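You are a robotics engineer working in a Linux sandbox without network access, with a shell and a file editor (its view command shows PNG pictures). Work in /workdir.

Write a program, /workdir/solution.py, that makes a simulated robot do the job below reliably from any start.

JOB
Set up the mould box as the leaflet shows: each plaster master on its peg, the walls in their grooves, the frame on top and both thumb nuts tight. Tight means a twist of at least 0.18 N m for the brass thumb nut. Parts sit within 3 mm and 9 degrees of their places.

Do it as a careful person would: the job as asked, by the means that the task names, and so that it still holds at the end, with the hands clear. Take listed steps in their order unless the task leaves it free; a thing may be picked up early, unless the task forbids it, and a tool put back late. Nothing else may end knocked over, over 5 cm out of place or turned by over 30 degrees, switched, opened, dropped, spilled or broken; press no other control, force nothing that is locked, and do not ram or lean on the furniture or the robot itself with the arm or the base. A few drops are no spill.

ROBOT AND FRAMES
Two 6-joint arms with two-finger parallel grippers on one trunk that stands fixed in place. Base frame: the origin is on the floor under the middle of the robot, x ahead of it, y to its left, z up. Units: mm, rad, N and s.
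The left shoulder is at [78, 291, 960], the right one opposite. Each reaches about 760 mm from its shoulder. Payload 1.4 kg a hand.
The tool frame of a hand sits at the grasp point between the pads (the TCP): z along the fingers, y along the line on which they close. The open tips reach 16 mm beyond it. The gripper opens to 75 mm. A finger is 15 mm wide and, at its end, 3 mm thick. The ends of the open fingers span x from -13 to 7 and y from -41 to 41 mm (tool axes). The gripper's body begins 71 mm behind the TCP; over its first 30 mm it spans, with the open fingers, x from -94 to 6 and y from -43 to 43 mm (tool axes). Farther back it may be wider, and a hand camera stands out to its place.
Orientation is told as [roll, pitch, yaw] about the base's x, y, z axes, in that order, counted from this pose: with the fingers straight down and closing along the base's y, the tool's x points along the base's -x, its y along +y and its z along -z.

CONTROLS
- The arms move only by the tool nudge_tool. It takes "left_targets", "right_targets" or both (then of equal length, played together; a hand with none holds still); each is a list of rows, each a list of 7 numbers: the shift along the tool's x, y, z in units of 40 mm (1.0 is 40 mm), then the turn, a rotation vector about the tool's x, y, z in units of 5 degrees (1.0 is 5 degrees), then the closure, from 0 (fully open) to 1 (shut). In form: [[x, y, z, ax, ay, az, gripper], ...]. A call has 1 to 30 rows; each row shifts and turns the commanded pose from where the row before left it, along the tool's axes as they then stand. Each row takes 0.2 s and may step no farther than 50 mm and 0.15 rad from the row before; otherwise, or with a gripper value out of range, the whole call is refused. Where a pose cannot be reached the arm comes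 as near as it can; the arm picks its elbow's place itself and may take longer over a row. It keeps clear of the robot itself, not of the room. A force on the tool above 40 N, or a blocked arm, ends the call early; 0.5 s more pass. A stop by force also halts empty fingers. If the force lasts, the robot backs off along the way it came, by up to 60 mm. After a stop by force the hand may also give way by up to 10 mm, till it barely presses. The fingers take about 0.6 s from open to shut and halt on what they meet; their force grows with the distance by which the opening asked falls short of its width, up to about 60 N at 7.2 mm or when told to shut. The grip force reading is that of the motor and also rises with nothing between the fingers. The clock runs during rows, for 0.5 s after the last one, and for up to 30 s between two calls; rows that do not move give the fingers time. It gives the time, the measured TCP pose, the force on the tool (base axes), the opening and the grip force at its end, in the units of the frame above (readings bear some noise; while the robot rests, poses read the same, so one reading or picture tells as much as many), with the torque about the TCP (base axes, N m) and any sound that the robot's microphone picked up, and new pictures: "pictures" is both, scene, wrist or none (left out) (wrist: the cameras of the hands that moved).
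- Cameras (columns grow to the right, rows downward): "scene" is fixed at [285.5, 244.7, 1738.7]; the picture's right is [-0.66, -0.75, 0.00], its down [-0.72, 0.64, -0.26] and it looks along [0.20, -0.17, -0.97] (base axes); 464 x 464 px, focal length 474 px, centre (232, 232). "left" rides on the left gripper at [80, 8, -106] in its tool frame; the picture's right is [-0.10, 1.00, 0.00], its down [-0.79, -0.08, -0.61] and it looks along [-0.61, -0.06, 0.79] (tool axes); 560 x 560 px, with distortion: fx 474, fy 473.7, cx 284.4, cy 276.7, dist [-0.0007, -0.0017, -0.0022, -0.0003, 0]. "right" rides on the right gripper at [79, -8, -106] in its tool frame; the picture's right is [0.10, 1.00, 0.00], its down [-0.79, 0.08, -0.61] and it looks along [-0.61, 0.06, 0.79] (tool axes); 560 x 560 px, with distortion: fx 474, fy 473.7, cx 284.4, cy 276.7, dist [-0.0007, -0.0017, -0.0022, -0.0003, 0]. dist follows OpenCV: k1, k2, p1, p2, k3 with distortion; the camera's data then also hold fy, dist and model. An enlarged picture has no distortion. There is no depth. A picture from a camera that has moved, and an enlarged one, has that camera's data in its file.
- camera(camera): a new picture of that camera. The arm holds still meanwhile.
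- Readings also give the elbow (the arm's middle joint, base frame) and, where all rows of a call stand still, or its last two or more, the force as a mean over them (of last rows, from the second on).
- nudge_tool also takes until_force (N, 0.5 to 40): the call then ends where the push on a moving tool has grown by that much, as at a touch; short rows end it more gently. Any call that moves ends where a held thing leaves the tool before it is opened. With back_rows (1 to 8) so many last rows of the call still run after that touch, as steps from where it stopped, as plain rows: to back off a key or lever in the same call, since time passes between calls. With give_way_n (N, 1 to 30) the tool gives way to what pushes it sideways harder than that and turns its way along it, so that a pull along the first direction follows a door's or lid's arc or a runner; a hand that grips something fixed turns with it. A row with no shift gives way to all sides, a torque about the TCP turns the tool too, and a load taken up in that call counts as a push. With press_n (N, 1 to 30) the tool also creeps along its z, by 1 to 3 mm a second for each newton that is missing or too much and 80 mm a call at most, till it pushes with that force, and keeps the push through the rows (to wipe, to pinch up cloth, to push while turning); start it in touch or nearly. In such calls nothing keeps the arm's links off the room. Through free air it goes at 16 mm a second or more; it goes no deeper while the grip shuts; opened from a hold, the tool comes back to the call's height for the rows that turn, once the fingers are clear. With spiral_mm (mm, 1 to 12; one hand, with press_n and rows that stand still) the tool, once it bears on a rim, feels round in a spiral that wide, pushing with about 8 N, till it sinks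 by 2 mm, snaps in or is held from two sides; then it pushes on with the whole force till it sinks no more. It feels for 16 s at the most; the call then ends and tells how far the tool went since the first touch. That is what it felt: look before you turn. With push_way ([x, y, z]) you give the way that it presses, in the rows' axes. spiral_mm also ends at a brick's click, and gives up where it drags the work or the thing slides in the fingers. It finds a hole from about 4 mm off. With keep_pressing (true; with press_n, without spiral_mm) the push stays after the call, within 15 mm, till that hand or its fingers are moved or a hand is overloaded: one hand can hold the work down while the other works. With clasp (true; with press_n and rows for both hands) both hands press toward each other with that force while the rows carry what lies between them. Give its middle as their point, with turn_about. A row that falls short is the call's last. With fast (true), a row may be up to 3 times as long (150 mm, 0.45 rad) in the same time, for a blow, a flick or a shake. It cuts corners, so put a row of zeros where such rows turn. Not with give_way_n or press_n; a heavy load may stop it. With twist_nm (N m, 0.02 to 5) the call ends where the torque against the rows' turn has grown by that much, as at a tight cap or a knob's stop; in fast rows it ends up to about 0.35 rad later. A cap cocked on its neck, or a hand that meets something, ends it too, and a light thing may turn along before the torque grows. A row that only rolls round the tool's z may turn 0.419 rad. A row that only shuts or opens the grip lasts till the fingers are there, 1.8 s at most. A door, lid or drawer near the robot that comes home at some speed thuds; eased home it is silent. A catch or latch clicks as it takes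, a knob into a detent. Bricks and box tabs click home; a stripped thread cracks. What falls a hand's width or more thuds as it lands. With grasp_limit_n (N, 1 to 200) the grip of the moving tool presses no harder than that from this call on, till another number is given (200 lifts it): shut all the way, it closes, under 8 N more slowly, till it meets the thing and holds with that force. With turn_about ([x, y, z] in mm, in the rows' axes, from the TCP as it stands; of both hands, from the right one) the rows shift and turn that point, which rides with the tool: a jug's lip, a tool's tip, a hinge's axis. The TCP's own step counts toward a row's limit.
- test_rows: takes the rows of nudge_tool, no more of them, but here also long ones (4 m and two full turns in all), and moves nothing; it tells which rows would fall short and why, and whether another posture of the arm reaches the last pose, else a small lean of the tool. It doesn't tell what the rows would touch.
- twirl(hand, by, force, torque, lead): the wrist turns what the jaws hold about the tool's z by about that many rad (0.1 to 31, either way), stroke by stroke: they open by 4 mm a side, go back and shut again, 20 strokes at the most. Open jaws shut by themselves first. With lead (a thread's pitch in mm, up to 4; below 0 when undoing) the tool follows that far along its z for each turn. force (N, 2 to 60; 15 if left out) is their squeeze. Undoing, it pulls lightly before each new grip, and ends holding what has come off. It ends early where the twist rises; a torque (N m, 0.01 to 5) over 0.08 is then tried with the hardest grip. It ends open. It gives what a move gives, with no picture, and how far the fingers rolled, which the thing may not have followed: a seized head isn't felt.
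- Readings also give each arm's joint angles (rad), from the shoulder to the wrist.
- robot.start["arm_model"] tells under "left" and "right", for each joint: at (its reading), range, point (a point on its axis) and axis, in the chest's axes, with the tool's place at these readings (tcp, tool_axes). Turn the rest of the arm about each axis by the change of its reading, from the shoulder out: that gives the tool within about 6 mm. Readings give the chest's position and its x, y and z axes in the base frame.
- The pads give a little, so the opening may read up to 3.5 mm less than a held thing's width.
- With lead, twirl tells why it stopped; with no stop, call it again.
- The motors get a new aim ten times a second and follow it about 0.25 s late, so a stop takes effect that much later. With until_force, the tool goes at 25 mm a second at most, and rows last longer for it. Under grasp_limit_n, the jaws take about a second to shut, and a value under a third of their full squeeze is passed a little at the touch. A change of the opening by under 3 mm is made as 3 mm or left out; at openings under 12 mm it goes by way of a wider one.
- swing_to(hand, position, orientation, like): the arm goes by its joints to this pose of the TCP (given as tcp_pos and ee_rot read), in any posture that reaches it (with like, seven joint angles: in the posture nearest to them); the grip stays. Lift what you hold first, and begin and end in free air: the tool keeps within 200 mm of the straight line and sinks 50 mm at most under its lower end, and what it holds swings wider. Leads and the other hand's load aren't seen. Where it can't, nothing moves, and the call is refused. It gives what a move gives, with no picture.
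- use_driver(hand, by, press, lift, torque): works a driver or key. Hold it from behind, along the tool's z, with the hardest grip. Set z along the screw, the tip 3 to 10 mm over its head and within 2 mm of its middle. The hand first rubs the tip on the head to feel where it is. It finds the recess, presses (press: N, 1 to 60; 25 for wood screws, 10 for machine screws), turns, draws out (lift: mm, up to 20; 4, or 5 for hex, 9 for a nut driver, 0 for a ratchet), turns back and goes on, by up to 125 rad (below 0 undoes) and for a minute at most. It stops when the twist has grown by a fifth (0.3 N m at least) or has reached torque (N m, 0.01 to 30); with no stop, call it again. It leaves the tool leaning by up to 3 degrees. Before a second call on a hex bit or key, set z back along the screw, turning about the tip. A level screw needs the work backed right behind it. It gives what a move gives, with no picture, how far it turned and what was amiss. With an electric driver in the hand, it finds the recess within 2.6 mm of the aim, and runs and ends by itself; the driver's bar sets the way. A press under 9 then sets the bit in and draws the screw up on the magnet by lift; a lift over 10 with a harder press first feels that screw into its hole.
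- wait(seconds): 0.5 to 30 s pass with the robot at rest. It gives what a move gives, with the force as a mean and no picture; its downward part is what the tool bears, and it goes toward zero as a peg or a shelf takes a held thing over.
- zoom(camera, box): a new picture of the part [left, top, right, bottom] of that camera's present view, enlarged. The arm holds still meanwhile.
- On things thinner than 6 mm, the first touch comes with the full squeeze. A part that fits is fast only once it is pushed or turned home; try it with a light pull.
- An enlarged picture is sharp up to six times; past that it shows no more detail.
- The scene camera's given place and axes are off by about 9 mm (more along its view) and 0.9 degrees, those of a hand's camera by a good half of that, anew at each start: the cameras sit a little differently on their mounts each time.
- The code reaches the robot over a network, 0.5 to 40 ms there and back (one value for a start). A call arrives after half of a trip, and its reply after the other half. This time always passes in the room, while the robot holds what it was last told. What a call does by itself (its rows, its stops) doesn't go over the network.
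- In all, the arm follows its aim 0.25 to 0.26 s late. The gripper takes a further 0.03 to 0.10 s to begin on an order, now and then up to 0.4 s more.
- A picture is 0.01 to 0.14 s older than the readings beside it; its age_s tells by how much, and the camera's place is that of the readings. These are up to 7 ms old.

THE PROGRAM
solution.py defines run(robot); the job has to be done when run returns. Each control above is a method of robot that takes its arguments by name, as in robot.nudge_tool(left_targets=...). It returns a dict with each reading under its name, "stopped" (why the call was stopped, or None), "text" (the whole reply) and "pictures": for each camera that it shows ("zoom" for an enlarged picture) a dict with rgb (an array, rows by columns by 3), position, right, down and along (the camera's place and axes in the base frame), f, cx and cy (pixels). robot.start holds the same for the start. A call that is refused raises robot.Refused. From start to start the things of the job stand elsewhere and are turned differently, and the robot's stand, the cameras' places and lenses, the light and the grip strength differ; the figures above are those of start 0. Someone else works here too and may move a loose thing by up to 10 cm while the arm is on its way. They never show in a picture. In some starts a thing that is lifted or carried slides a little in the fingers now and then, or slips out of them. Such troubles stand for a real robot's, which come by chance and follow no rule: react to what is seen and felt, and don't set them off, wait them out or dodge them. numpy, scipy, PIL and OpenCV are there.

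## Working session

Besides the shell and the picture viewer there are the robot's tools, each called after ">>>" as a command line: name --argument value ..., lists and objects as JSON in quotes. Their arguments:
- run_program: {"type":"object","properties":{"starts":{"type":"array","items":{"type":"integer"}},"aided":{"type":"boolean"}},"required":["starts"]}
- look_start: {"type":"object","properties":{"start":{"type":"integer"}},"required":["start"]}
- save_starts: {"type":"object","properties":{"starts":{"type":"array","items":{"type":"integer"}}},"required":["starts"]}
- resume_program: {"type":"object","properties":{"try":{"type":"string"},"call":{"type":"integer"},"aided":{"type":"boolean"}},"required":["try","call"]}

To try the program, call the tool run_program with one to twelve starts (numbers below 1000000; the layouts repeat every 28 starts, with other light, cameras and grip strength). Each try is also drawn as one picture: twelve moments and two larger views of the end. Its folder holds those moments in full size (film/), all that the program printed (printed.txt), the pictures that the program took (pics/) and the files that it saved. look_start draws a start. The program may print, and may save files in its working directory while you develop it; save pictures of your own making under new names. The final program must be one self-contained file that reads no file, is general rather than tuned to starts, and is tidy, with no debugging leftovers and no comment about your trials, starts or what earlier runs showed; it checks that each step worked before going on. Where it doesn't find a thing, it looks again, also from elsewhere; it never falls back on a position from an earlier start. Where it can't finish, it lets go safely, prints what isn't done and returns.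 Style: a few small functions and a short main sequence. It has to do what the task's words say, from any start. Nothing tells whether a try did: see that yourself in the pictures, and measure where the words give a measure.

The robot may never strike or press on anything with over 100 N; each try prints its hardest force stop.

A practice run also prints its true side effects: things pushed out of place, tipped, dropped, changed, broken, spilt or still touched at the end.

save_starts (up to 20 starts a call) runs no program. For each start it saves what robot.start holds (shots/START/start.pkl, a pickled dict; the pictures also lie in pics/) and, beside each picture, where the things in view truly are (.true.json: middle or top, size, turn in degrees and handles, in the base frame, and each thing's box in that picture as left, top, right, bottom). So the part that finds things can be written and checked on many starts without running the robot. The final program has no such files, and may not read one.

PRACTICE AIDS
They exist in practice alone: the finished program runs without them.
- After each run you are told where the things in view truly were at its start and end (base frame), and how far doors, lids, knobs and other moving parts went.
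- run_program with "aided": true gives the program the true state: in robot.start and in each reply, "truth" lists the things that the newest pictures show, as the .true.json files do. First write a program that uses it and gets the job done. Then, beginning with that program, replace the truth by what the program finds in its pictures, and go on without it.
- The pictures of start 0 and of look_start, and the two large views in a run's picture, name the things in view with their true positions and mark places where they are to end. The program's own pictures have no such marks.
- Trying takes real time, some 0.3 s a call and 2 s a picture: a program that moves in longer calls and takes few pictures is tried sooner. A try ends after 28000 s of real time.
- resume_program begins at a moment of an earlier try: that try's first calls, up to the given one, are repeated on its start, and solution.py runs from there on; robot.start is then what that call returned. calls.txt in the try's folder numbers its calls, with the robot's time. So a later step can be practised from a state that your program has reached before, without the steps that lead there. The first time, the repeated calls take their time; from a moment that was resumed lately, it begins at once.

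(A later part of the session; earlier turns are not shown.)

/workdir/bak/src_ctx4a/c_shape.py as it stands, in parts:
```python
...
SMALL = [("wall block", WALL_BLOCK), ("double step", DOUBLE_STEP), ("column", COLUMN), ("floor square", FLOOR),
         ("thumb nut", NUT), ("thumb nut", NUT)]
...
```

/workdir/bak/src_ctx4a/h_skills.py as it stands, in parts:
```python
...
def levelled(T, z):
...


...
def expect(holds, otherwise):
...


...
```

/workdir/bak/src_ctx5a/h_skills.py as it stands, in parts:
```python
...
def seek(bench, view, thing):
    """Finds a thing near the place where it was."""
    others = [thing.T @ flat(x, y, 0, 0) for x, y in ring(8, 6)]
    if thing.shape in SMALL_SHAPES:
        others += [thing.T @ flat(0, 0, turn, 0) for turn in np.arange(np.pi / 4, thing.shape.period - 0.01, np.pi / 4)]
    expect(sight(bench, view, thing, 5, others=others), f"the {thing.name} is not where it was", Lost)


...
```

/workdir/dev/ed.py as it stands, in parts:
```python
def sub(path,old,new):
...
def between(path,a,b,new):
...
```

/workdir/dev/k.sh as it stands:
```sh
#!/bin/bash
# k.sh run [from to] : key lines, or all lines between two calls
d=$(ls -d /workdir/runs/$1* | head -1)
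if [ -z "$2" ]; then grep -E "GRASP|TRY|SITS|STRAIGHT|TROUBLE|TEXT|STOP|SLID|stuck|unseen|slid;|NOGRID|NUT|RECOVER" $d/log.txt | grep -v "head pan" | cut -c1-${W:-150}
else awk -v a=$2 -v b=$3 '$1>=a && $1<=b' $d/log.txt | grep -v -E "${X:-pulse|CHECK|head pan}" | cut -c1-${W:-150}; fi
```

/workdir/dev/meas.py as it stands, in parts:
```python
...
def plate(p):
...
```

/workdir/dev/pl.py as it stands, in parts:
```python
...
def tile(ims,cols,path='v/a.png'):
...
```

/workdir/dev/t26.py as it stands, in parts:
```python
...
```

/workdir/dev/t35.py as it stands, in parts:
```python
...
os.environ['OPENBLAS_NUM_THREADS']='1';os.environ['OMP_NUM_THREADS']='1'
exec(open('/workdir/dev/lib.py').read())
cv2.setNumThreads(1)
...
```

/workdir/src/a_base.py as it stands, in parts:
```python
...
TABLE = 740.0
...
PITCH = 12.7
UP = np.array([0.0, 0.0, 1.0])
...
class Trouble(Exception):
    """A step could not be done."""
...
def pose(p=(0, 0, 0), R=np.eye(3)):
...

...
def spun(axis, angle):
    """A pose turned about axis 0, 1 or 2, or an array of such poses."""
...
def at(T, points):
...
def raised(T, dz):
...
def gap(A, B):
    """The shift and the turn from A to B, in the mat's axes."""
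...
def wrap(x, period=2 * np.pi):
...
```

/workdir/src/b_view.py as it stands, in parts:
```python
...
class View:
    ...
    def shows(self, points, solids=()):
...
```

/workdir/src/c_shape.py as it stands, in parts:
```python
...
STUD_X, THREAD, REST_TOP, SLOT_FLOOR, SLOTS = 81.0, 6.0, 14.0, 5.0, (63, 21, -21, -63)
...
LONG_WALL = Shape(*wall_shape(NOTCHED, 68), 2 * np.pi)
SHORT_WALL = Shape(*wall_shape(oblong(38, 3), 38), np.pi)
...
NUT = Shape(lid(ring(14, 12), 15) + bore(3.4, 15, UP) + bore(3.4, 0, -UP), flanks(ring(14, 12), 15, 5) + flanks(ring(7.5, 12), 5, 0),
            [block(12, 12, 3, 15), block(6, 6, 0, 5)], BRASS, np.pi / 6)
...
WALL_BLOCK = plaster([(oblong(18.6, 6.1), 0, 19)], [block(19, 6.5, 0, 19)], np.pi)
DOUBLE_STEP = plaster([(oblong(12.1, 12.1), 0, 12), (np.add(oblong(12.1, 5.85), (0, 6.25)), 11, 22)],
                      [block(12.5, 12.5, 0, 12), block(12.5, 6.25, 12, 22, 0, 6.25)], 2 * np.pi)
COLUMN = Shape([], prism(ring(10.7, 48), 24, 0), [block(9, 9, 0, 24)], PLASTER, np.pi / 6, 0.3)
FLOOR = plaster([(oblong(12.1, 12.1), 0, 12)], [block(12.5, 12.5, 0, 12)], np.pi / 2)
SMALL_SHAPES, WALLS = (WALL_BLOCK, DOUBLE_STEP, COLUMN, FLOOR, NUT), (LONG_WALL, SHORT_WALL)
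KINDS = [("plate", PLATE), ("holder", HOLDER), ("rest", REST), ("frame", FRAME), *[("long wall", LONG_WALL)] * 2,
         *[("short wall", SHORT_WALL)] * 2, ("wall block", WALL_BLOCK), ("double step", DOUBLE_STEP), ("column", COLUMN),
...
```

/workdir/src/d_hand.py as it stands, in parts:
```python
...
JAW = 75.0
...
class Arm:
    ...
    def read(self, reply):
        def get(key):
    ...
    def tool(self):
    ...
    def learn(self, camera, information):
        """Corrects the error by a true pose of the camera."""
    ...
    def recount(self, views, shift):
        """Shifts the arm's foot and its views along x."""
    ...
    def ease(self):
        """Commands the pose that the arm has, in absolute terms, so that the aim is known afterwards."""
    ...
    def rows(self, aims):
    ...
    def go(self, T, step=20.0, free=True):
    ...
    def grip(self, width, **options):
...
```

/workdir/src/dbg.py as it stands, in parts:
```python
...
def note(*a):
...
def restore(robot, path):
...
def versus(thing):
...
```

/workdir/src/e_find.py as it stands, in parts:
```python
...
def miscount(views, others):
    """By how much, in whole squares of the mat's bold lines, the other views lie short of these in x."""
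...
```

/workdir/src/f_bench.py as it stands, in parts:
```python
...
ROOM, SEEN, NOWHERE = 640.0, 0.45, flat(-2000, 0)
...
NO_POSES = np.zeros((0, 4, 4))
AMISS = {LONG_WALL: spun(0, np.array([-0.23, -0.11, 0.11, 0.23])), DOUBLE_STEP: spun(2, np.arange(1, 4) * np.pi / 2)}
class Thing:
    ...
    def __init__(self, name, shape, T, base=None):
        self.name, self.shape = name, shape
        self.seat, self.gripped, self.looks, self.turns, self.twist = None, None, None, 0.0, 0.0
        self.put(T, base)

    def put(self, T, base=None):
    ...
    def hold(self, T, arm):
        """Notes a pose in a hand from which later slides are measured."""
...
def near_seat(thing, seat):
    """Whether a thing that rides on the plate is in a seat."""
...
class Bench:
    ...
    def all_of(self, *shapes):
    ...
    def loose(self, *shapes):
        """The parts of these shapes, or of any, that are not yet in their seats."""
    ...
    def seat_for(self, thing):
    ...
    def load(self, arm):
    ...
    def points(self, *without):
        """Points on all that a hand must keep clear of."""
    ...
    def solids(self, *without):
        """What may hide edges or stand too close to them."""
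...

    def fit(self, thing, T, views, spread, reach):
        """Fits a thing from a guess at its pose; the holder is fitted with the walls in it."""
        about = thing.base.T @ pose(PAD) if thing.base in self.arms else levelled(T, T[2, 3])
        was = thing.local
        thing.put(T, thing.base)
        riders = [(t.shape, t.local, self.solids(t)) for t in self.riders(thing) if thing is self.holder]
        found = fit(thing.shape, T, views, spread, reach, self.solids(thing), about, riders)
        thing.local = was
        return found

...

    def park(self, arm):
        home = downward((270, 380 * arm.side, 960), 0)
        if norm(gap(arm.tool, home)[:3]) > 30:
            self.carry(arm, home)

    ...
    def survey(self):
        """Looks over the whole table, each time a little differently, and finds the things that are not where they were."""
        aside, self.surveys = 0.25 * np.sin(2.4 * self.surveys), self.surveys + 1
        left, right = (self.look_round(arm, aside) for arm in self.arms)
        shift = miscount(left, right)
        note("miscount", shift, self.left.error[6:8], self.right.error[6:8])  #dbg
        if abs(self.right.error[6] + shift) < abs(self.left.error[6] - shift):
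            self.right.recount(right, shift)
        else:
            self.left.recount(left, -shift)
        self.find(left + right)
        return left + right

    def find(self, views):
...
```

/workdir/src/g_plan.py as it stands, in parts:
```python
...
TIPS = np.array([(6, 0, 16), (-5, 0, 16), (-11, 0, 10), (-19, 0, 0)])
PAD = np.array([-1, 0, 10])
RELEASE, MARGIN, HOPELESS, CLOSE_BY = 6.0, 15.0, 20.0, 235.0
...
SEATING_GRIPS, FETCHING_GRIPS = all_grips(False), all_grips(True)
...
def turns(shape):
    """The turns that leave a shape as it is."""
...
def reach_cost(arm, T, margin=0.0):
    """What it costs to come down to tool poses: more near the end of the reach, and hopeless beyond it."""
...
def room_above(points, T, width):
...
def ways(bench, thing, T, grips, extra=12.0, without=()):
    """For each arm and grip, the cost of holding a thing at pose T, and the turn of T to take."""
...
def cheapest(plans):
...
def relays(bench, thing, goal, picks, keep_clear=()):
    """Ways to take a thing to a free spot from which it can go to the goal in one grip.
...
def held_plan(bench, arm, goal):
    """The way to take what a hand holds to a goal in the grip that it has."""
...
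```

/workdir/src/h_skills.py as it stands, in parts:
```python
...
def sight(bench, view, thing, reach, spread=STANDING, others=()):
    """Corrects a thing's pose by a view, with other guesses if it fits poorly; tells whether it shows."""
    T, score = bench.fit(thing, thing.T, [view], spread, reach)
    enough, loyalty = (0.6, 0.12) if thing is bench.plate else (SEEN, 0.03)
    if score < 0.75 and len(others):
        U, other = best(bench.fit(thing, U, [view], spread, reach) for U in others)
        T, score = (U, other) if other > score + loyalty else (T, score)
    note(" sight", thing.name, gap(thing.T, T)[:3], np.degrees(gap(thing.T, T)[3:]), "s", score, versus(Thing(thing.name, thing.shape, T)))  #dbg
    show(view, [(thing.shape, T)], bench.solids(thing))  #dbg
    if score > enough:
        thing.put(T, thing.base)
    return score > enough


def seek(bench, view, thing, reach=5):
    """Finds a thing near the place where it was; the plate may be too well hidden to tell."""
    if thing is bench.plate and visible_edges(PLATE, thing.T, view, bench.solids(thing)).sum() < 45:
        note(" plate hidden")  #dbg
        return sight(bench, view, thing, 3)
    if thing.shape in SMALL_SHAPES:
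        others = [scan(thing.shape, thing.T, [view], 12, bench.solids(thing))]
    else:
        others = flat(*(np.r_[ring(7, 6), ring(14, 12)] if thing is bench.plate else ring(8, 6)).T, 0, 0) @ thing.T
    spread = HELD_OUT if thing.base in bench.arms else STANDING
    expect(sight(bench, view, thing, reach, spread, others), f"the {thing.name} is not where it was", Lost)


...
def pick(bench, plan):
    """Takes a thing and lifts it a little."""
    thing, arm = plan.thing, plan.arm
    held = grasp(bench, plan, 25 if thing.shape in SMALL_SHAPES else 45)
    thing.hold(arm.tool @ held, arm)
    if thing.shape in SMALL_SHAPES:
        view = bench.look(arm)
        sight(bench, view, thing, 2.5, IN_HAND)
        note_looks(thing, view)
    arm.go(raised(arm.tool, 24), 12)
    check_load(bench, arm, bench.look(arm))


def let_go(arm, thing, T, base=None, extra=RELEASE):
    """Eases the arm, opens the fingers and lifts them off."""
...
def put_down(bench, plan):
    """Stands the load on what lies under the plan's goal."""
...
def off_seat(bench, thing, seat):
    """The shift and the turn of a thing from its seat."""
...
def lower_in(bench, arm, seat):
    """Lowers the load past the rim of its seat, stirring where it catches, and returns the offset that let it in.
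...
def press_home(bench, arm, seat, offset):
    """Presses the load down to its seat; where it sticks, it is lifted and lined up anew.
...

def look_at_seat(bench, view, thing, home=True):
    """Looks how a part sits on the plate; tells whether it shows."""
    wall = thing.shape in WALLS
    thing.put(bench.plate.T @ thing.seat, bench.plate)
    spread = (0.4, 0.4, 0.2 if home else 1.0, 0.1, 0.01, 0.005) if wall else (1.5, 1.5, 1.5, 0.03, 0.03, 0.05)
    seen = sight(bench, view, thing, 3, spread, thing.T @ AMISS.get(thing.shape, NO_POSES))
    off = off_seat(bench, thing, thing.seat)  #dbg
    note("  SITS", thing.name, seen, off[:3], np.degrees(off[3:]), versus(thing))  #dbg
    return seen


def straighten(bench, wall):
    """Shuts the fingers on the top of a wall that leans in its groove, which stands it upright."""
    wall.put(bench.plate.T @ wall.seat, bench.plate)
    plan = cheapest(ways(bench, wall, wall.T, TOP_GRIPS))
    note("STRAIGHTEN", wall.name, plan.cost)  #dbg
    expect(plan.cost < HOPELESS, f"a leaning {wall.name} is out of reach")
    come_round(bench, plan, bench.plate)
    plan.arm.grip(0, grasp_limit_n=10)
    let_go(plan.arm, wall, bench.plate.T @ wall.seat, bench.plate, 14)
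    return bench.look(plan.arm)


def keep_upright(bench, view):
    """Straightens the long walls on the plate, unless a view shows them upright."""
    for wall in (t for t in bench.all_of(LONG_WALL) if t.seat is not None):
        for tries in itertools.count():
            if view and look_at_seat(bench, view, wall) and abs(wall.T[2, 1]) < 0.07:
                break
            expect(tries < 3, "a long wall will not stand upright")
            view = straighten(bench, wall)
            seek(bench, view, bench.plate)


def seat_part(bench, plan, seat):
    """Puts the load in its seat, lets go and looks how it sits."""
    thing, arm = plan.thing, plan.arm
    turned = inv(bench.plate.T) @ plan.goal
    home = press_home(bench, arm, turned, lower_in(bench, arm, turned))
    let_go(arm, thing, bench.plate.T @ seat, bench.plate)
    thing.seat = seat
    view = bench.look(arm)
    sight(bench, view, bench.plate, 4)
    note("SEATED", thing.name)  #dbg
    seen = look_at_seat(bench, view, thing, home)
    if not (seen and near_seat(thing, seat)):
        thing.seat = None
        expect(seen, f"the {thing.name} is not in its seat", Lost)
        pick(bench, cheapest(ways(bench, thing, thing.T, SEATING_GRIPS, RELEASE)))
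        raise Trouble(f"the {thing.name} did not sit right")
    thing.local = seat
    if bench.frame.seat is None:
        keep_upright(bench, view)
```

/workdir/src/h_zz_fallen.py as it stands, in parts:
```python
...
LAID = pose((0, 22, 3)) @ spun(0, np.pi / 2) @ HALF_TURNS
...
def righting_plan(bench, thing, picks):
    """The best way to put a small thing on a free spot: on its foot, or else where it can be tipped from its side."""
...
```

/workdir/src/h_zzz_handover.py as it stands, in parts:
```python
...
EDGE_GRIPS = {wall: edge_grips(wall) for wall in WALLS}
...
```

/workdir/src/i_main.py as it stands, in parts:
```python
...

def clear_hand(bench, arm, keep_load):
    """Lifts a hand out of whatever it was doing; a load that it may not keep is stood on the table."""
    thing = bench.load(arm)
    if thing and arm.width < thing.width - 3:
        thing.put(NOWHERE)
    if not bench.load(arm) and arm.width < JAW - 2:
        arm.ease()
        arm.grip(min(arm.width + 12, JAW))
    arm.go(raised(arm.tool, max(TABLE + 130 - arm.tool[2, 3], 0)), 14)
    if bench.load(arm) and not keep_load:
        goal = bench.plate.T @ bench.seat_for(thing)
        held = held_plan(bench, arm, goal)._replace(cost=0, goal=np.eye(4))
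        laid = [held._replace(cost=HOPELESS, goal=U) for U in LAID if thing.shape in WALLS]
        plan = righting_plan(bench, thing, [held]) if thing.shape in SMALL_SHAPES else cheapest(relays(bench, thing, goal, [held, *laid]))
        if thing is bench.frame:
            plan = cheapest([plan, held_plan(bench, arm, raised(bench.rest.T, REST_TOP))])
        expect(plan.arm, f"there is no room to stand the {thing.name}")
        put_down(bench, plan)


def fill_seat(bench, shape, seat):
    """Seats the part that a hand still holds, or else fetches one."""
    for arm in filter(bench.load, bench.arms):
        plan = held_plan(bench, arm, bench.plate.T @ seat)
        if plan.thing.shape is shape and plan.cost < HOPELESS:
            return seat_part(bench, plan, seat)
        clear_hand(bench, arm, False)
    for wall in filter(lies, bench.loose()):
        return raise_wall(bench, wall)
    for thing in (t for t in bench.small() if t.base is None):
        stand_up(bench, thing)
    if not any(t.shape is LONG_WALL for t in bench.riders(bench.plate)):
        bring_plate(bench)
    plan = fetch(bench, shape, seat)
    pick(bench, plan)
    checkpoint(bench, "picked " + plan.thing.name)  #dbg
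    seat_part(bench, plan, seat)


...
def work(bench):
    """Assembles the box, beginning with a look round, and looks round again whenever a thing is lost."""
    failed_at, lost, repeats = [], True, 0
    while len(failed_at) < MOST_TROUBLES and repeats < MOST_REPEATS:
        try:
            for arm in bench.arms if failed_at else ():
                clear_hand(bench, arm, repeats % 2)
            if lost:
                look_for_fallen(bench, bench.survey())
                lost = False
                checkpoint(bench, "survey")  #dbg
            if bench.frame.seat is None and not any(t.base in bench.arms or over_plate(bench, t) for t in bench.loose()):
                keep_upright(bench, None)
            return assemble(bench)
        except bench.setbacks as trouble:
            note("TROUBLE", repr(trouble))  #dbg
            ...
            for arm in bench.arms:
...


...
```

```bash
cd /workdir && cat > /tmp/p1.py <<'EOF'
exec(open('/workdir/dev/ed.py').read())
sub('c_shape.py','SMALL_SHAPES, WALLS = (WALL_BLOCK, DOUBLE_STEP, COLUMN, FLOOR, NUT), (LONG_WALL, SHORT_WALL)\n',
 'MASTERS, WALLS = (WALL_BLOCK, DOUBLE_STEP, COLUMN, FLOOR), (LONG_WALL, SHORT_WALL)\nSMALL_SHAPES = (*MASTERS, NUT)\n')
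between('f_bench.py','    def fit(self','    def park','''    def fit(self, thing, T, views, spread, reach, about=None):
        """Fits a thing from a guess at its pose: the holder with the walls in it, the plate with its masters."""
        if about is None:
            about = thing.base.T @ pose(PAD) if thing.base in self.arms else levelled(T, T[2, 3])
        was = thing.local
        thing.put(T, thing.base)
        riders = [t for t in self.riders(thing) if thing is self.holder or t.shape in MASTERS and t.seat is not None]
        found = fit(thing.shape, T, views, spread, reach, self.solids(thing), about, [(t.shape, t.local, self.solids(t)) for t in riders])
        thing.local = was
        return found

    def look(self, arm):
        """A picture from a hand; where it shows too little of the mat, the plate tells the camera's pose."""
        view = arm.look()
        if not len(view.lines):
            T, score = self.fit(self.plate, self.plate.T, [view], (4, 4, 4, 0.015, 0.015, 0.02), 5, arm.tool)
            if score > 0.65:
                arm.learn(self.plate.T @ inv(T) @ view.T, np.diag([2] * 3 + [1e5] * 3))
                view.T = arm.tool @ arm.mount
            note(" anchor", score, gap(self.plate.T, T)[:3])  #dbg
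        return view

''')
between('f_bench.py','        shift = miscount','        self.find(left','''        if not self.plate.found:
            shift = miscount(left, right)
            note("miscount", shift, self.left.error[6:8], self.right.error[6:8])  #dbg
            foot = (self.left.error[6] + self.right.error[6] + shift) / 2
            self.left.recount(left, wrap(foot, 4 * PITCH) - foot)
            self.right.recount(right, wrap(foot, 4 * PITCH) - foot + shift)
''')
sub('f_bench.py','self.seat, self.gripped, self.looks, self.turns, self.twist = None, None, None, 0.0, 0.0',
 'self.seat = self.source = self.gripped = self.looks = None\n        self.turns = self.twist = 0.0')
sub('h_skills.py','(0.6, 0.12) if thing is bench.plate','(0.5, 0.12) if thing is bench.plate')
between('h_skills.py','    """Finds a thing near the place','    if thing.shape in SMALL','''    """Finds a thing near the place where it was."""
''')
sub('h_skills.py','''    thing.hold(arm.tool @ held, arm)
    if''','''    thing.source = thing.T
    thing.hold(arm.tool @ held, arm)
    if''')
between('h_skills.py','def look_at_seat','def straighten','''def look_at_seat(bench, view, thing, seat, home=True):
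    """Looks how a part sits on the plate; tells whether it shows."""
    thing.put(bench.plate.T @ seat, bench.plate)
    spread = (0.4, 0.4, 0.2 if home else 1.0, 0.1, 0.01, 0.005) if thing.shape in WALLS else (1.5, 1.5, 1.5, 0.03, 0.03, 0.05)
    seen = sight(bench, view, thing, 3, spread, thing.T @ AMISS.get(thing.shape, NO_POSES))
    off = off_seat(bench, thing, seat)  #dbg
    note("  SITS", thing.name, seen, off[:3], np.degrees(off[3:]), versus(thing))  #dbg
    return seen


''')
sub('h_skills.py','look_at_seat(bench, view, wall) and','look_at_seat(bench, view, wall, wall.seat) and')
between('h_skills.py','def seat_part',None,'''def seat_part(bench, plan, seat):
    """Puts the load in its seat, lets go and looks how it sits, in doubt also from higher up."""
    thing, arm = plan.thing, plan.arm
    turned = inv(bench.plate.T) @ plan.goal
    home = press_home(bench, arm, turned, lower_in(bench, arm, turned))
    let_go(arm, thing, bench.plate.T @ seat, bench.plate)
    note("SEATED", thing.name)  #dbg
    for _ in range(2):
        view = bench.look(arm)
        sight(bench, view, bench.plate, 4)
        seen = look_at_seat(bench, view, thing, seat, home)
        if seen and near_seat(thing, seat):
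            thing.seat = thing.local = seat
            return keep_upright(bench, view)
        arm.go(raised(arm.tool, 50))
    expect(seen, f"the {thing.name} is not in its seat", Lost)
    pick(bench, cheapest(ways(bench, thing, thing.T, SEATING_GRIPS, RELEASE)))
    raise Trouble(f"the {thing.name} did not sit right")
''')
sub('h_skills.py','''    """Straightens the long walls on the plate, unless a view shows them upright."""
    for wall in (t for t in bench.all_of(LONG_WALL) if t.seat is not None):''','''    """Straightens the long walls that stand open on the plate, unless a view shows them upright."""
    for wall in (t for t in bench.all_of(LONG_WALL) if t.seat is not None and bench.frame.seat is None):''')
sub('i_main.py','if bench.frame.seat is None and not any(t.base in bench.arms','if not any(t.base in bench.arms')
between('i_main.py','def clear_hand','def fill_seat','''def stand_load(bench, arm):
    """Puts what a hand holds on a free spot, the frame on its rest if it can, or else back where it was taken from."""
    thing = bench.load(arm)
    goal = bench.plate.T @ bench.seat_for(thing)
    held = held_plan(bench, arm, goal)._replace(cost=0, goal=np.eye(4))
    if thing.shape in SMALL_SHAPES:
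        plan = righting_plan(bench, thing, [held])
    else:
        laid = [held._replace(cost=HOPELESS, goal=U) for U in LAID if thing.shape in WALLS]
        plan = cheapest(relays(bench, thing, goal, [held, *laid]))
    on_rest = held_plan(bench, arm, raised(bench.rest.T, REST_TOP))
    if thing is bench.frame and on_rest.cost < HOPELESS:
        plan = on_rest
    put_down(bench, plan if plan.arm else held_plan(bench, arm, thing.source))


def clear_hand(bench, arm, keep_load):
    """Lifts a hand out of whatever it was doing, and stands a load that it may not keep."""
    thing = bench.load(arm)
    if thing and arm.width < thing.width - 3:
        thing.put(NOWHERE)
    if not bench.load(arm) and arm.width < JAW - 2:
        arm.ease()
        arm.grip(min(arm.width + 12, JAW))
    arm.go(raised(arm.tool, max(TABLE + 130 - arm.tool[2, 3], 0)), 14)
    if bench.load(arm) and not keep_load:
        stand_load(bench, arm)


''')
sub('i_main.py','        clear_hand(bench, arm, False)\n    for wall','        stand_load(bench, arm)\n    for wall')
EOF
cp -r src /tmp/src_047; python3 /tmp/p1.py; grep -n "stand_load\|clear_hand" src/*.py; sed -n '/^def fill_seat/,/^def assemble/p' src/i_main.py
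```

```text
src/i_main.py:85:def stand_load(bench, arm):
src/i_main.py:101:def clear_hand(bench, arm, keep_load):
src/i_main.py:111:        stand_load(bench, arm)
src/i_main.py:120:        stand_load(bench, arm)
src/i_main.py:151:                clear_hand(bench, arm, repeats % 2)
src/i_main.py:174:            clear_hand(bench, arm, False)
def fill_seat(bench, shape, seat):
    """Seats the part that a hand still holds, or else fetches one."""
    for arm in filter(bench.load, bench.arms):
        plan = held_plan(bench, arm, bench.plate.T @ seat)
        if plan.thing.shape is shape and plan.cost < HOPELESS:
            return seat_part(bench, plan, seat)
        stand_load(bench, arm)
    for wall in filter(lies, bench.loose()):
        return raise_wall(bench, wall)
    for thing in (t for t in bench.small() if t.base is None):
        stand_up(bench, thing)
    if not any(t.shape is LONG_WALL for t in bench.riders(bench.plate)):
        bring_plate(bench)
    plan = fetch(bench, shape, seat)
    pick(bench, plan)
    checkpoint(bench, "picked " + plan.thing.name)  #dbg
    seat_part(bench, plan, seat)


def assemble(bench):
```

```bash
cd /workdir; sed -n 212,222p runs/047_start87/log.txt | cut -c1-150; for s in 75 76 78 80 83 84; do echo == $s; grep -E "DROP|INSPECT|TROUBLE|CHECKPOINT (survey|trouble)" runs/046_start$s/log.txt | cut -c1-170 | awk '!s[$2$3$4$5$6]++ || /CHECK/' | head -14; done; cat dev/t30.py; cat dev/e22.py
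```

```text
157   grasp miss (0.5,-0.8,0.8) (0.2,0,-0.1)
158  VIEW 46  (0.7,0.2,0)
158  sight floor square (0,-0.1,0.3) (0.1,0,0) s 0.77 T[49.7,0.7,0.4 y-0 t1]
159  go (0.2,-1,-0.6) (-1,-5,4,0,0,-1)
160  VIEW 47  (-0.5,-0.4,-0.2)
160  load floor square (0,0,0) (0,0,0) ncc 0.79 0.79 T[50.1,0.3,-0.1 y-1 t1]
160 CHECKPOINT picked floor square
162 TEXT nudge_tool ['stopped in row 7 (left hand): the held thing left the tool; the commanded pose is now the measured one']
162 STOP
163 TROUBLE Lost('the left hand lost its load or met something')
163 CHECKPOINT trouble
== 75
62 CHECKPOINT survey
230 DROP floor square (350,-43,807) [([465.0, -89.0, 746.0], 0, 95.0)]
230 TROUBLE dropped on purpose
230 CHECKPOINT trouble
306 INSPECT floor square (454,-74,748) 0.86 tilt 3.95 (465,-89.3,746.4) T[-0.0,-0.3,0.4 y-1 t0]
306 CHECKPOINT survey
452 DROP short wall (402,97,869) [([313.0, -42.0, 770.0], 0, -56.0), ([360.0, 248.0, 762.0], 90, -90.0)]
452 CHECKPOINT trouble
530 INSPECT short wall 0.7 tilt 90.24 (359.3,247.9,762.2) 758.93 T[-0.7,-0.1,0.2 y49 t90]
530 CHECKPOINT survey
625 DROP frame (381,-38,851) [([469.0, -53.0, 780.0], 16, -28.0)]
625 CHECKPOINT trouble
701 INSPECT frame 0.92 tilt 15.92 (469.2,-53.1,779.8) 752.71 T[0.2,-0.1,-0.2 y-2 t16]
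701 CHECKPOINT survey
== 76
62 CHECKPOINT survey
85 TROUBLE the double step is not where it was
85 CHECKPOINT trouble
159 INSPECT double step (218,24,748) 0.74 tilt 2.7 (229.1,15.6,750.6) T[-0.9,-0.4,-0.4 y0 t0]
159 CHECKPOINT survey
367 DROP long wall (355,67,817) [([393.0, 123.0, 770.0], 49, 169.0), ([483.0, 289.0, 767.0], 0, -78.0)]
367 TROUBLE dropped on purpose
367 CHECKPOINT trouble
447 INSPECT long wall 0.77 tilt 49.32 (391.8,122.3,770.3) 753.68 T[-1.2,-0.7,0.3 y0 t49]
447 CHECKPOINT survey
551 DROP short wall (409,7,875) [([441.0, 280.0, 767.0], 0, -78.0), ([403.0, 41.0, 774.0], 90, 13.0)]
551 CHECKPOINT trouble
629 INSPECT short wall 0.61 tilt 90.26 (428.5,36.8,747.9) 735.68 T[25.5,-4.2,-26.1 y-90 t90]
629 CHECKPOINT survey
== 78
62 CHECKPOINT survey
145 TROUBLE the wall block is not where it was
145 CHECKPOINT trouble
219 INSPECT wall block (316,272,755) 0.89 tilt 1.93 (331.1,252.2,749.5) T[1.1,1.2,0.5 y-0 t0]
219 CHECKPOINT survey
238 DROP wall block (456,171,806) [([342.0, 236.0, 747.0], 90, 126.0)]
238 TROUBLE dropped on purpose
238 CHECKPOINT trouble
314 INSPECT wall block (328,256,748) 0.75 tilt 93.86 (342.8,236.7,746.5) T[0.8,0.7,-0.5 y7 t90]
314 CHECKPOINT survey
330 INSPECT wall block (330.5,252,746.5) 0.84 tilt 94.26 (342.8,236.7,746.6) T[0.8,0.7,-0.4 y2 t90]
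365 INSPECT wall block (326,309.2,750.5) 0.91 tilt 1.21 (338,293.7,749.5) T[0.0,1.7,0.5 y-0 t0]
561 DROP short wall (447,203,877) [([488.0, 432.0, 767.0], 0, -90.0), ([535.0, 232.0, 751.0], 113, -96.0)]
561 CHECKPOINT trouble
== 80
62 CHECKPOINT survey
339 DROP long wall (425,106,818) [([404.0, 183.0, 770.0], 13, 23.0), ([493.0, 215.0, 767.0], 57, -120.0)]
339 TROUBLE dropped on purpose
339 CHECKPOINT trouble
417 INSPECT long wall 0.86 tilt 123.28 (491.4,215.8,766.9) 739.76 T[-1.6,0.8,-0.1 y15 t57]
417 CHECKPOINT survey
417 TROUBLE a part is out of reach
417 CHECKPOINT trouble
492 INSPECT long wall 0.9 tilt 123.29 (491.4,215.8,766.9) 739.73 T[-1.6,0.8,-0.1 y15 t57]
492 CHECKPOINT survey
492 CHECKPOINT trouble
566 INSPECT long wall 0.87 tilt 123.34 (491.4,215.7,766.8) 739.75 T[-1.6,0.7,-0.2 y15 t57]
566 CHECKPOINT survey
566 CHECKPOINT trouble
== 83
60 CHECKPOINT survey
358 DROP long wall (449,56,820) [([576.0, 291.0, 753.0], 117, -72.0), ([375.0, 78.0, 770.0], 0, 77.0)]
358 TROUBLE dropped on purpose
358 CHECKPOINT trouble
438 INSPECT long wall 0.94 tilt 117.74 (576.8,291,752.8) 739.83 T[0.8,0.0,-0.2 y180 t117]
438 CHECKPOINT survey
452 TROUBLE a part is out of reach
452 CHECKPOINT trouble
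530 INSPECT long wall 0.91 tilt 117.73 (576.8,291,752.8) 739.84 T[0.8,0.0,-0.2 y180 t117]
530 CHECKPOINT survey
543 CHECKPOINT trouble
621 CHECKPOINT survey
633 CHECKPOINT trouble
711 INSPECT long wall 0.93 tilt 117.74 (576.8,291,752.7) 739.78 T[0.8,0.0,-0.3 y180 t117]
== 84
60 CHECKPOINT survey
117 DROP wall block (390,171,809) [([378.0, 228.0, 749.0], 0, 173.0)]
117 TROUBLE dropped on purpose
117 CHECKPOINT trouble
193 INSPECT wall block (362,242,755) 0.91 tilt 1.38 (378.1,227.1,749.7) T[0.1,-0.9,0.7 y-0 t0]
193 CHECKPOINT survey
352 DROP long wall (414,185,831) [([581.0, 339.0, 767.0], 0, -75.0), ([450.0, 227.0, 743.0], 90, -9.0)]
352 CHECKPOINT trouble
428 INSPECT long wall 0.42 tilt 90.34 (450.7,226,746.3) 740.4 T[0.7,-1.0,3.3 y-81 t90]
428 CHECKPOINT survey
444 TROUBLE the long wall has moved
444 CHECKPOINT trouble
518 INSPECT long wall 0.55 tilt 89.61 (449.1,221.7,746.3) 740.2 T[0.1,-2.3,3.3 y-98 t90]
518 CHECKPOINT survey
exec(open('/workdir/dev/t26.py').read().split("if __name__")[0])
ims=[]
for r in sys.argv[2:]:
    b,vs=survey_state('/workdir/runs/'+r);print(r,[(t.name,(t.T[:3,3]-[-12.3,15.3,0]).round(),t.base is not None) for t in b.things[3:8]])
    for t in b.things[3:8]:
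        if t.base is None:
            t0=time.time();FITS=[];likely_pose(b,t,vs);F=FITS;last=None;n=0
            for T,s in F:
                m=at(T,middle_of(t.shape))
                if last is None or min(norm(m-l) for l in last)>8:
                    print('  ',t.name,round(s,2),(m-[-12.3,15.3,0]).round(),'tilt',np.degrees(np.arccos(T[2,2])).round(),'%.0fs'%(time.time()-t0));last=(last or [])+[m];n+=1
                    if n==3: break
            T=F[0][0];v=nearest_views(vs,T)[0];c=v.project(at(T,middle_of(t.shape))[None])[0];ims.append(overlay(v,[(t.shape,T)],b.solids(t),(c[0]-130,c[1]-130,260),1.2));t.put(T)
tile(ims,6,sys.argv[1])
MOST_TROUBLES=9
PLANS=[(0,4,8),(1,6,9),(2,5,10),(3,7,8),(4,6,8),(5,7,9),(0,6,10),(1,4,9),(5,8,10),(7,8,9),(4,7,10),(5,6,8)]
DROPS=set(PLANS[int(here())%12]);RNG=np.random.default_rng(int(here()))
def let_slip(b, arm, T, u):
    rows = arm.rows
    def cut(aims):
        r = rows(aims); j = max(int(u * (len(r) - 4)), 0)
        for row in r[j:]: row[6] = float(1 - (arm.width + 4) / JAW)
        return r[:j + 4]
    arm.rows = cut
    try: b.carry(arm, T)
    except Trouble: pass
    del arm.rows
    arm.closure = float(1 - (arm.width + 8) / JAW); arm.ease()
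_lower_in = lower_in
def lower_in(b, arm, seat):
    k = len(SEATS) - len(b.open_seats()); t = b.load(arm)
    if k not in DROPS: return _lower_in(b, arm, seat)
    DROPS.remove(k); rim = RIMS.get(t.shape, PEG_TOP) - seat[2, 3]
    let_slip(b, arm, over_seat(b, arm, seat, rim + 30), RNG.uniform(0.1, 0.9))
    t.put(NOWHERE); at_ = arm.tool[:3, 3] - [-12.3, 15.3, 0]
    arm.go(raised(arm.tool, 60)); b.park(arm); arm.robot.camera(camera="scene")
    key = {"long wall": "long mould", "short wall": "short mould", "frame": "clamping"}.get(t.name, t.name)
    note("DROP", t.name, at_.round(), [(u["centre"], u.get("tilt"), u.get("yaw")) for u in arm.robot.truth if key in u["name"] and "centre" in u])
    raise Lost("dropped on purpose")
def tighten(b): pass
```

```bash
cd /workdir && cat > dev/t36.py <<'EOF'
exec(open('/workdir/dev/lib.py').read())
import re
ims=[]
for s,key in ((75,'frame'),(76,'short wall'),(78,'short wall'),(80,'long wall'),(83,'long wall'),(84,'long wall')):
    R=f'/workdir/runs/046_start{s}';L=open(R+'/log.txt').read().split('\n')
    j=[i for i,l in enumerate(L) if 'INSPECT '+key in l];j=j[1] if s==76 and len(j)>1 else j[0]
    ns=[int(l.split()[2]) for l in L[:j] if ' VIEW' in l][-4:]
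    ck=[l.split()[0] for l in L[j:] if 'CHECKPOINT survey' in l][0];print(s,ck,L[j])
    for n in ns[::3]:
        im=cv2.resize(load(R,n).rgb[:,:,::-1],(400,400));cv2.putText(im,f'{s}:{n}',(4,16),0,.55,(0,255,255),1);ims.append(im)
tile(ims,4)
EOF
python3 dev/t36.py
```

```text
75 701 701 INSPECT frame 0.92 tilt 15.92 (469.2,-53.1,779.8) 752.71 T[0.2,-0.1,-0.2 y-2 t16]
76 703 703 INSPECT short wall 0.48 tilt 2.33 (355.6,27.5,769) 746.82 T[-47.4,-13.5,-5.0 y89 t90]
78 637 637 INSPECT short wall 0.78 tilt 112.73 (535.8,232.9,751.2) 739.71 T[0.8,0.9,0.2 y-1 t113]
80 417 417 INSPECT long wall 0.86 tilt 123.28 (491.4,215.8,766.9) 739.76 T[-1.6,0.8,-0.1 y15 t57]
83 438 438 INSPECT long wall 0.94 tilt 117.74 (576.8,291,752.8) 739.83 T[0.8,0.0,-0.2 y180 t117]
84 428 428 INSPECT long wall 0.42 tilt 90.34 (450.7,226,746.3) 740.4 T[0.7,-1.0,3.3 y-81 t90]
```

View /workdir/v/a.png

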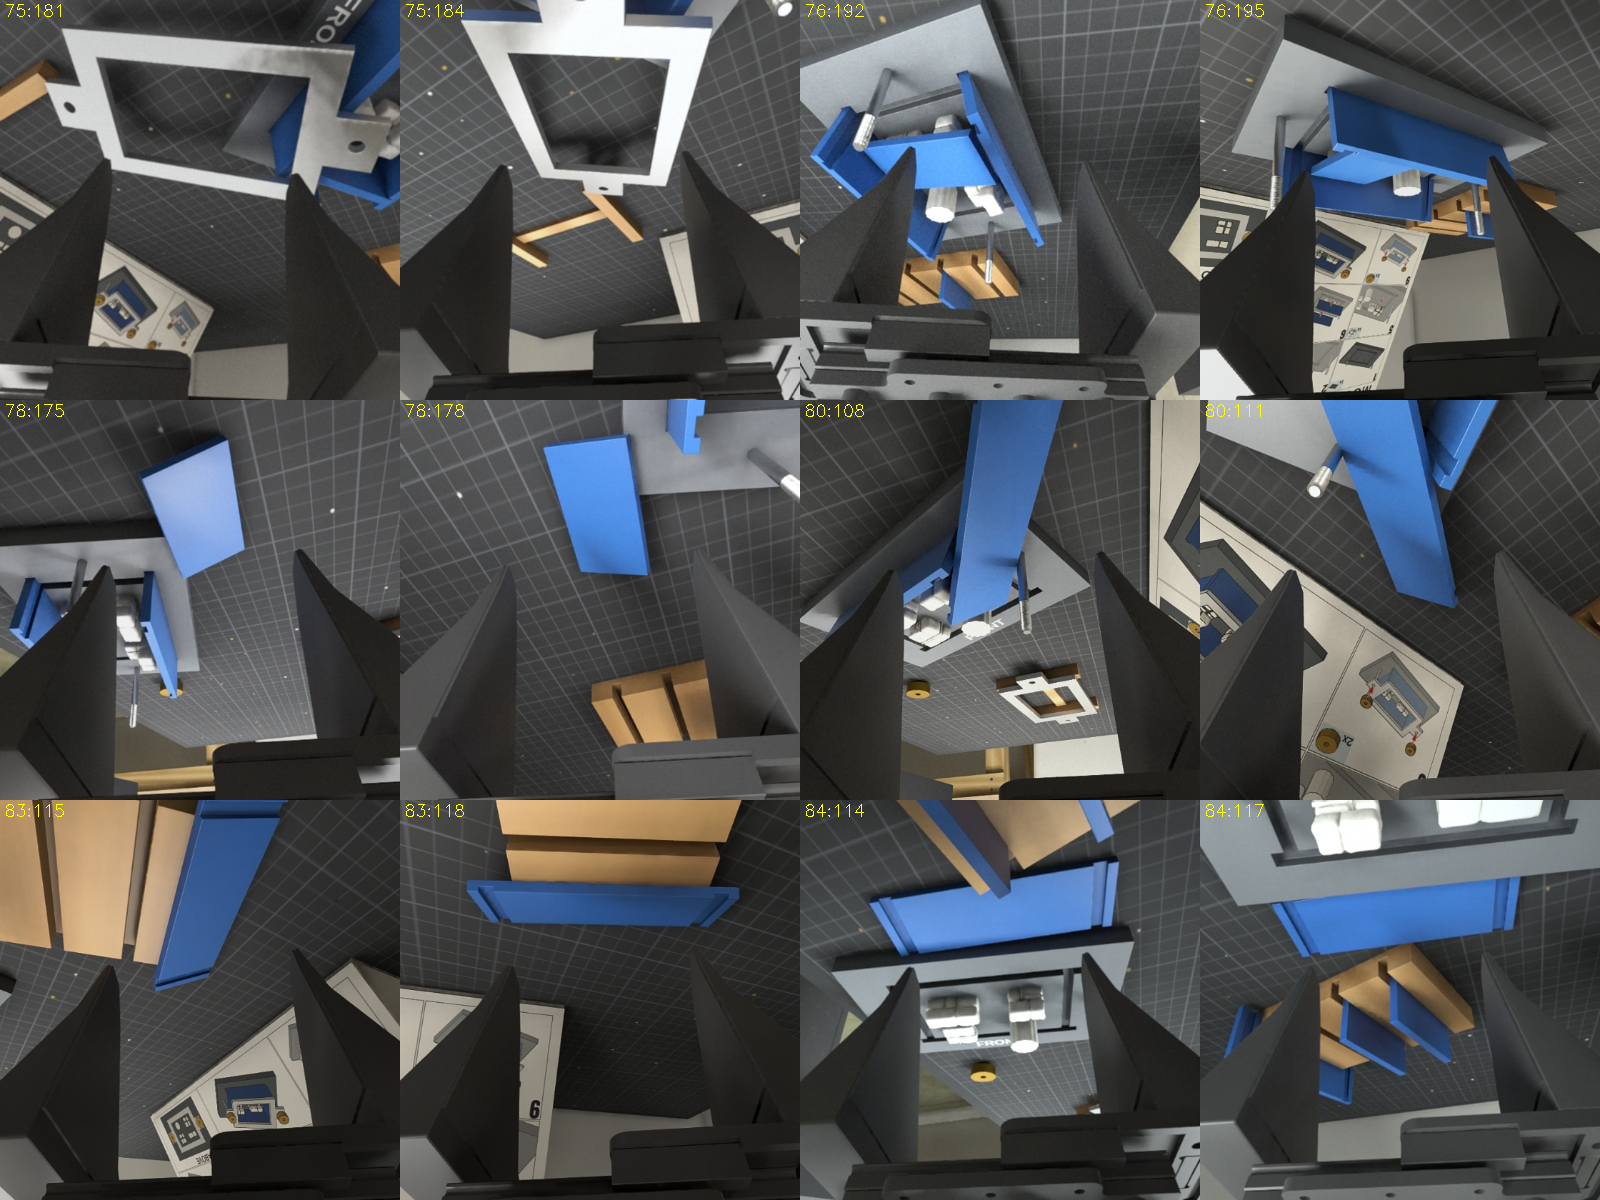

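```bash
cd /workdir && cat > dev/t37.py <<'EOF'
exec(open('/workdir/dev/lib.py').read())
for s,ck in ((78,637),(80,417),(83,438),(84,428),(76,447)):
    b=restore(None,f'/workdir/runs/046_start{s}/ck_{ck}.pkl')
    for wall in filter(lies,b.loose()):
        print(s,wall.name,at(wall.T,wall.shape.middle).round(),wall.T[2,:3].round(2))
        pts=b.points(wall);rows=[]
        for T in (wall.T, wall.T @ pose(UP * 44) @ spun(1, np.pi)):
          for arm,g,turn in itertools.product(b.arms,EDGE_GRIPS[wall.shape],turns(wall.shape)):
            U=T@turn@g.T
            if U[2,2]<-.4: rows.append((float(reach_cost(arm,U)),room_above(pts,U,56),at(U,TIPS)[:,2].min()-TABLE,g.cost,arm.side,*(inv(wall.T)@U)[:3,3],*U[2,1:3]))
        A=np.array(rows);ok=A[:,0]<20
        print(' reach ok',ok.sum(),'of',len(A),'room ok',(A[:,1]>1.5).sum(),'both',(ok&(A[:,1]>1.5)&(A[:,2]>0)).sum())
        print(A[ok][np.argsort(-A[ok][:,1])[:5]].round(1))
        gives = sorted((way for T in (wall.T, wall.T @ pose(UP * 44) @ spun(1, np.pi)) for way in ways(b, wall, T, EDGE_GRIPS)), key=lambda way: way.cost)
        print(' gives',[round(g.cost,1) for g in gives[:6]])
EOF
python3 dev/t37.py; W=170 dev/k.sh 046_start83 438 452 | grep -v VIEW;  W=170 dev/k.sh 046_start84 428 445; W=170 dev/k.sh 046_start78 637 660 | head -30
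```

```text
78 short wall [524. 248. 751.] [-0.   -0.92 -0.39]
 reach ok 0 of 720 room ok 696 both 0
[]
 gives [33.9, 33.9, 33.9, 33.9, 34.0, 34.0]
80 long wall [479. 231. 767.] [-0.19  0.82 -0.55]
 reach ok 0 of 360 room ok 92 both 0
[]
 gives [37.5, 37.5, 38.4, 38.4, 40.0, 40.0]
83 long wall [565. 306. 753.] [ 0.   -0.89 -0.47]
 reach ok 0 of 360 room ok 288 both 0
[]
 gives [46.9, 46.9, 47.7, 47.7, 48.0, 48.0]
76 long wall [380. 138. 770.] [-0.   -0.76  0.65]
 reach ok 78 of 360 room ok 44 both 12
[[  0.    4.6  29.8   3.6   1.  -56.2 -16.3  22.   -0.7  -0.7]
 [  0.    4.6  29.8   3.6   1.  -56.2 -16.3  22.   -0.7  -0.7]
 [  0.    4.1  28.7   2.1   1.  -56.2 -14.9  22.   -0.7  -0.7]
 [  0.    4.1  28.7   2.1   1.  -56.2 -14.9  22.   -0.7  -0.7]
 [  0.    2.8  29.8   2.    1.  -60.  -15.2  22.   -0.7  -0.8]]
 gives [np.float64(3.6), np.float64(3.6), np.float64(3.9), np.float64(3.9), np.float64(4.1), np.float64(4.1)]
438 INSPECT long wall 0.94 tilt 117.74 (576.8,291,752.8) 739.83 T[0.8,0.0,-0.2 y180 t117]
438 STRAIGHTEN long wall 0.28
440 left carry (363,91,855) h 838.6 room 14.45 miss (0.5,0.5,-1.2)
441  sight plate (0.1,0,0) (0,0,0) s 0.97 T[0.4,-0.9,0.0 y-0 t0]
442  go (1.8,-0.4,1.3) (2,-1,7,-3,2,0)
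444  sight plate (0,0,0) (0,0,0) s 0.95 T[0.4,-0.8,0.0 y-0 t0]
445  go (-1.9,1.2,-1.9) (1,-2,-5,0,1,2)
448  grip 0 -> 5.6 13.9
450  grip 20.1 -> 19.8 0.1
451  go (1.6,-1.2,2.1) (-1,2,4,0,0,0)
452  sight plate (0,0,0) (0,0,0) s 0.98 T[0.4,-0.8,0.0 y-0 t0]
452  sight long wall (0.1,0.3,0.1) (0.1,-0.2,0) s 0.89 T[0.4,-0.6,0.1 y-0 t0]
452   SITS long wall True (0.3,0,0.1) (-0.1,-0.2,0) T[0.4,-0.6,0.1 y-0 t0]
452 TROUBLE a part is out of reach
428  VIEW 117  (0.4,-1.2,-0.3)
428 INSPECT long wall 0.42 tilt 90.34 (450.7,226,746.3) 740.4 T[0.7,-1.0,3.3 y-81 t90]
428 GRASP short wall left cost 1.34 at (447.4,321.7) lean 0.0 to (445.7,320.9)
430 left carry (447,323,844) h 817.04 room 23.74 miss (0.7,1.7,-4.6)
431  VIEW 118  (1.5,-0.5,0)
431  sight short wall (-0.1,-0.6,0) (0,0,-0.2) s 0.75 T[0.5,-1.1,0.0 y0 t0]
432  go (0.2,0.1,-1.4) (-1,-7,5,-3,-3,2)
433  VIEW 119  (-0.1,-0.6,0.1)
433  sight short wall (0,0.1,0) (0,0,0) s 0.66 T[0.5,-1.0,0.0 y0 t0]
434  go (0,0.8,0.1) (0,-1,1,-2,-4,2)
435  grip 0 -> 5.1 60.2
435   grasp miss (0.8,0.2,0.9) (0,0.3,0.1)
436   slid; miss (-13.8,-0.5,-2.3) (-0.1,3.1,0.4) F (-0.2,0.3,-0.8,0,-0.1,0)
438  grip 17.6 -> 18.2 0.0
439  go (1.5,-0.5,0.8) (-1,-2,7,-3,-1,-1)
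441  VIEW 120  (-0.5,1.6,0)
441  sight short wall (2.1,2.3,0) (0,0,0.4) s 0.71 T[0.4,-1.0,0.0 y0 t0]
441 GRASP long wall left cost 1.04 at (523.3,337.3) lean 0.0 to (413.4,197.9)
443 left carry (522,343,842) h 831.83 room 25.0 miss (0.9,-1.4,-3.3)
444  VIEW 121  (1,-1.6,-0.6)
444  sight long wall (-0.4,10.2,0) (0,0,0.3) s 0.63 T[3.2,-10.7,0.0 y-0 t0]
444 TROUBLE the long wall has moved
445  go (1,0.4,3.5) (0,8,0,2,0,0)
637  VIEW 178  (0.4,-1.1,-0.2)
637 INSPECT short wall 0.78 tilt 112.73 (535.8,232.9,751.2) 739.71 T[0.8,0.9,0.2 y-1 t113]
637 STRAIGHTEN long wall 0.15
639 left carry (386,174,855) h 847.22 room 20.11 miss (-0.1,0.4,0.4)
640  VIEW 179  (0.2,0.8,-1)
640  sight plate (-0.1,0,0) (0,0,0.1) s 0.97 T[0.3,0.8,0.0 y-0 t0]
641  go (0.1,0.2,-1.3) (0,-3,-1,4,-2,-4)
642  VIEW 180  (0.3,0.8,0)
642  sight plate (0.1,0,0) (0,0,0) s 0.99 T[0.3,0.8,0.0 y-0 t0]
643  go (1.2,-0.8,0.7) (-1,0,4,0,-2,0)
644  grip 0 -> 5.6 12.4
646  grip 20.1 -> 19.6 0.1
647  go (1.2,-0.3,0.5) (1,0,1,2,0,0)
648  VIEW 181  (0.2,-0.1,0.2)
648  sight plate (0,0,0) (0,0,0) s 0.99 T[0.3,0.8,0.0 y-0 t0]
648  sight long wall (-0.1,0.2,0) (0.1,0.2,-0.2) s 0.82 T[0.7,1.2,-0.0 y-0 t0]
648   SITS long wall True (0.2,0.1,0) (0.2,0,-0.2) T[0.7,1.2,-0.0 y-0 t0]
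648  sight long wall (0.2,0.2,0) (0.1,0.2,0.1) s 0.88 T[0.2,0.8,-0.0 y-0 t0]
648   SITS long wall True (-0.2,0.1,0) (-0.2,0.1,0.1) T[0.2,0.8,-0.0 y-0 t0]
648 TROUBLE a part is out of reach
650  grip 31.6 -> 31.6 0.1
651  go (0.8,-0.9,0.3) (0,-2,5,-1,0,-1)
652  go (-0.4,0.2,-0.4) (0,0,-1,0,0,0)
655 left carry (260,110,990) h 869.74 room 25.0 miss (2,-0.8,-1.6)
656  VIEW 182  (0.4,-0.8,1.6)
658 left carry (340,220,1020) h 993.12 room 25.0 miss (2.1,-0.4,-0.5)
659  VIEW 183  (-0.9,-1.3,-0.8)
```

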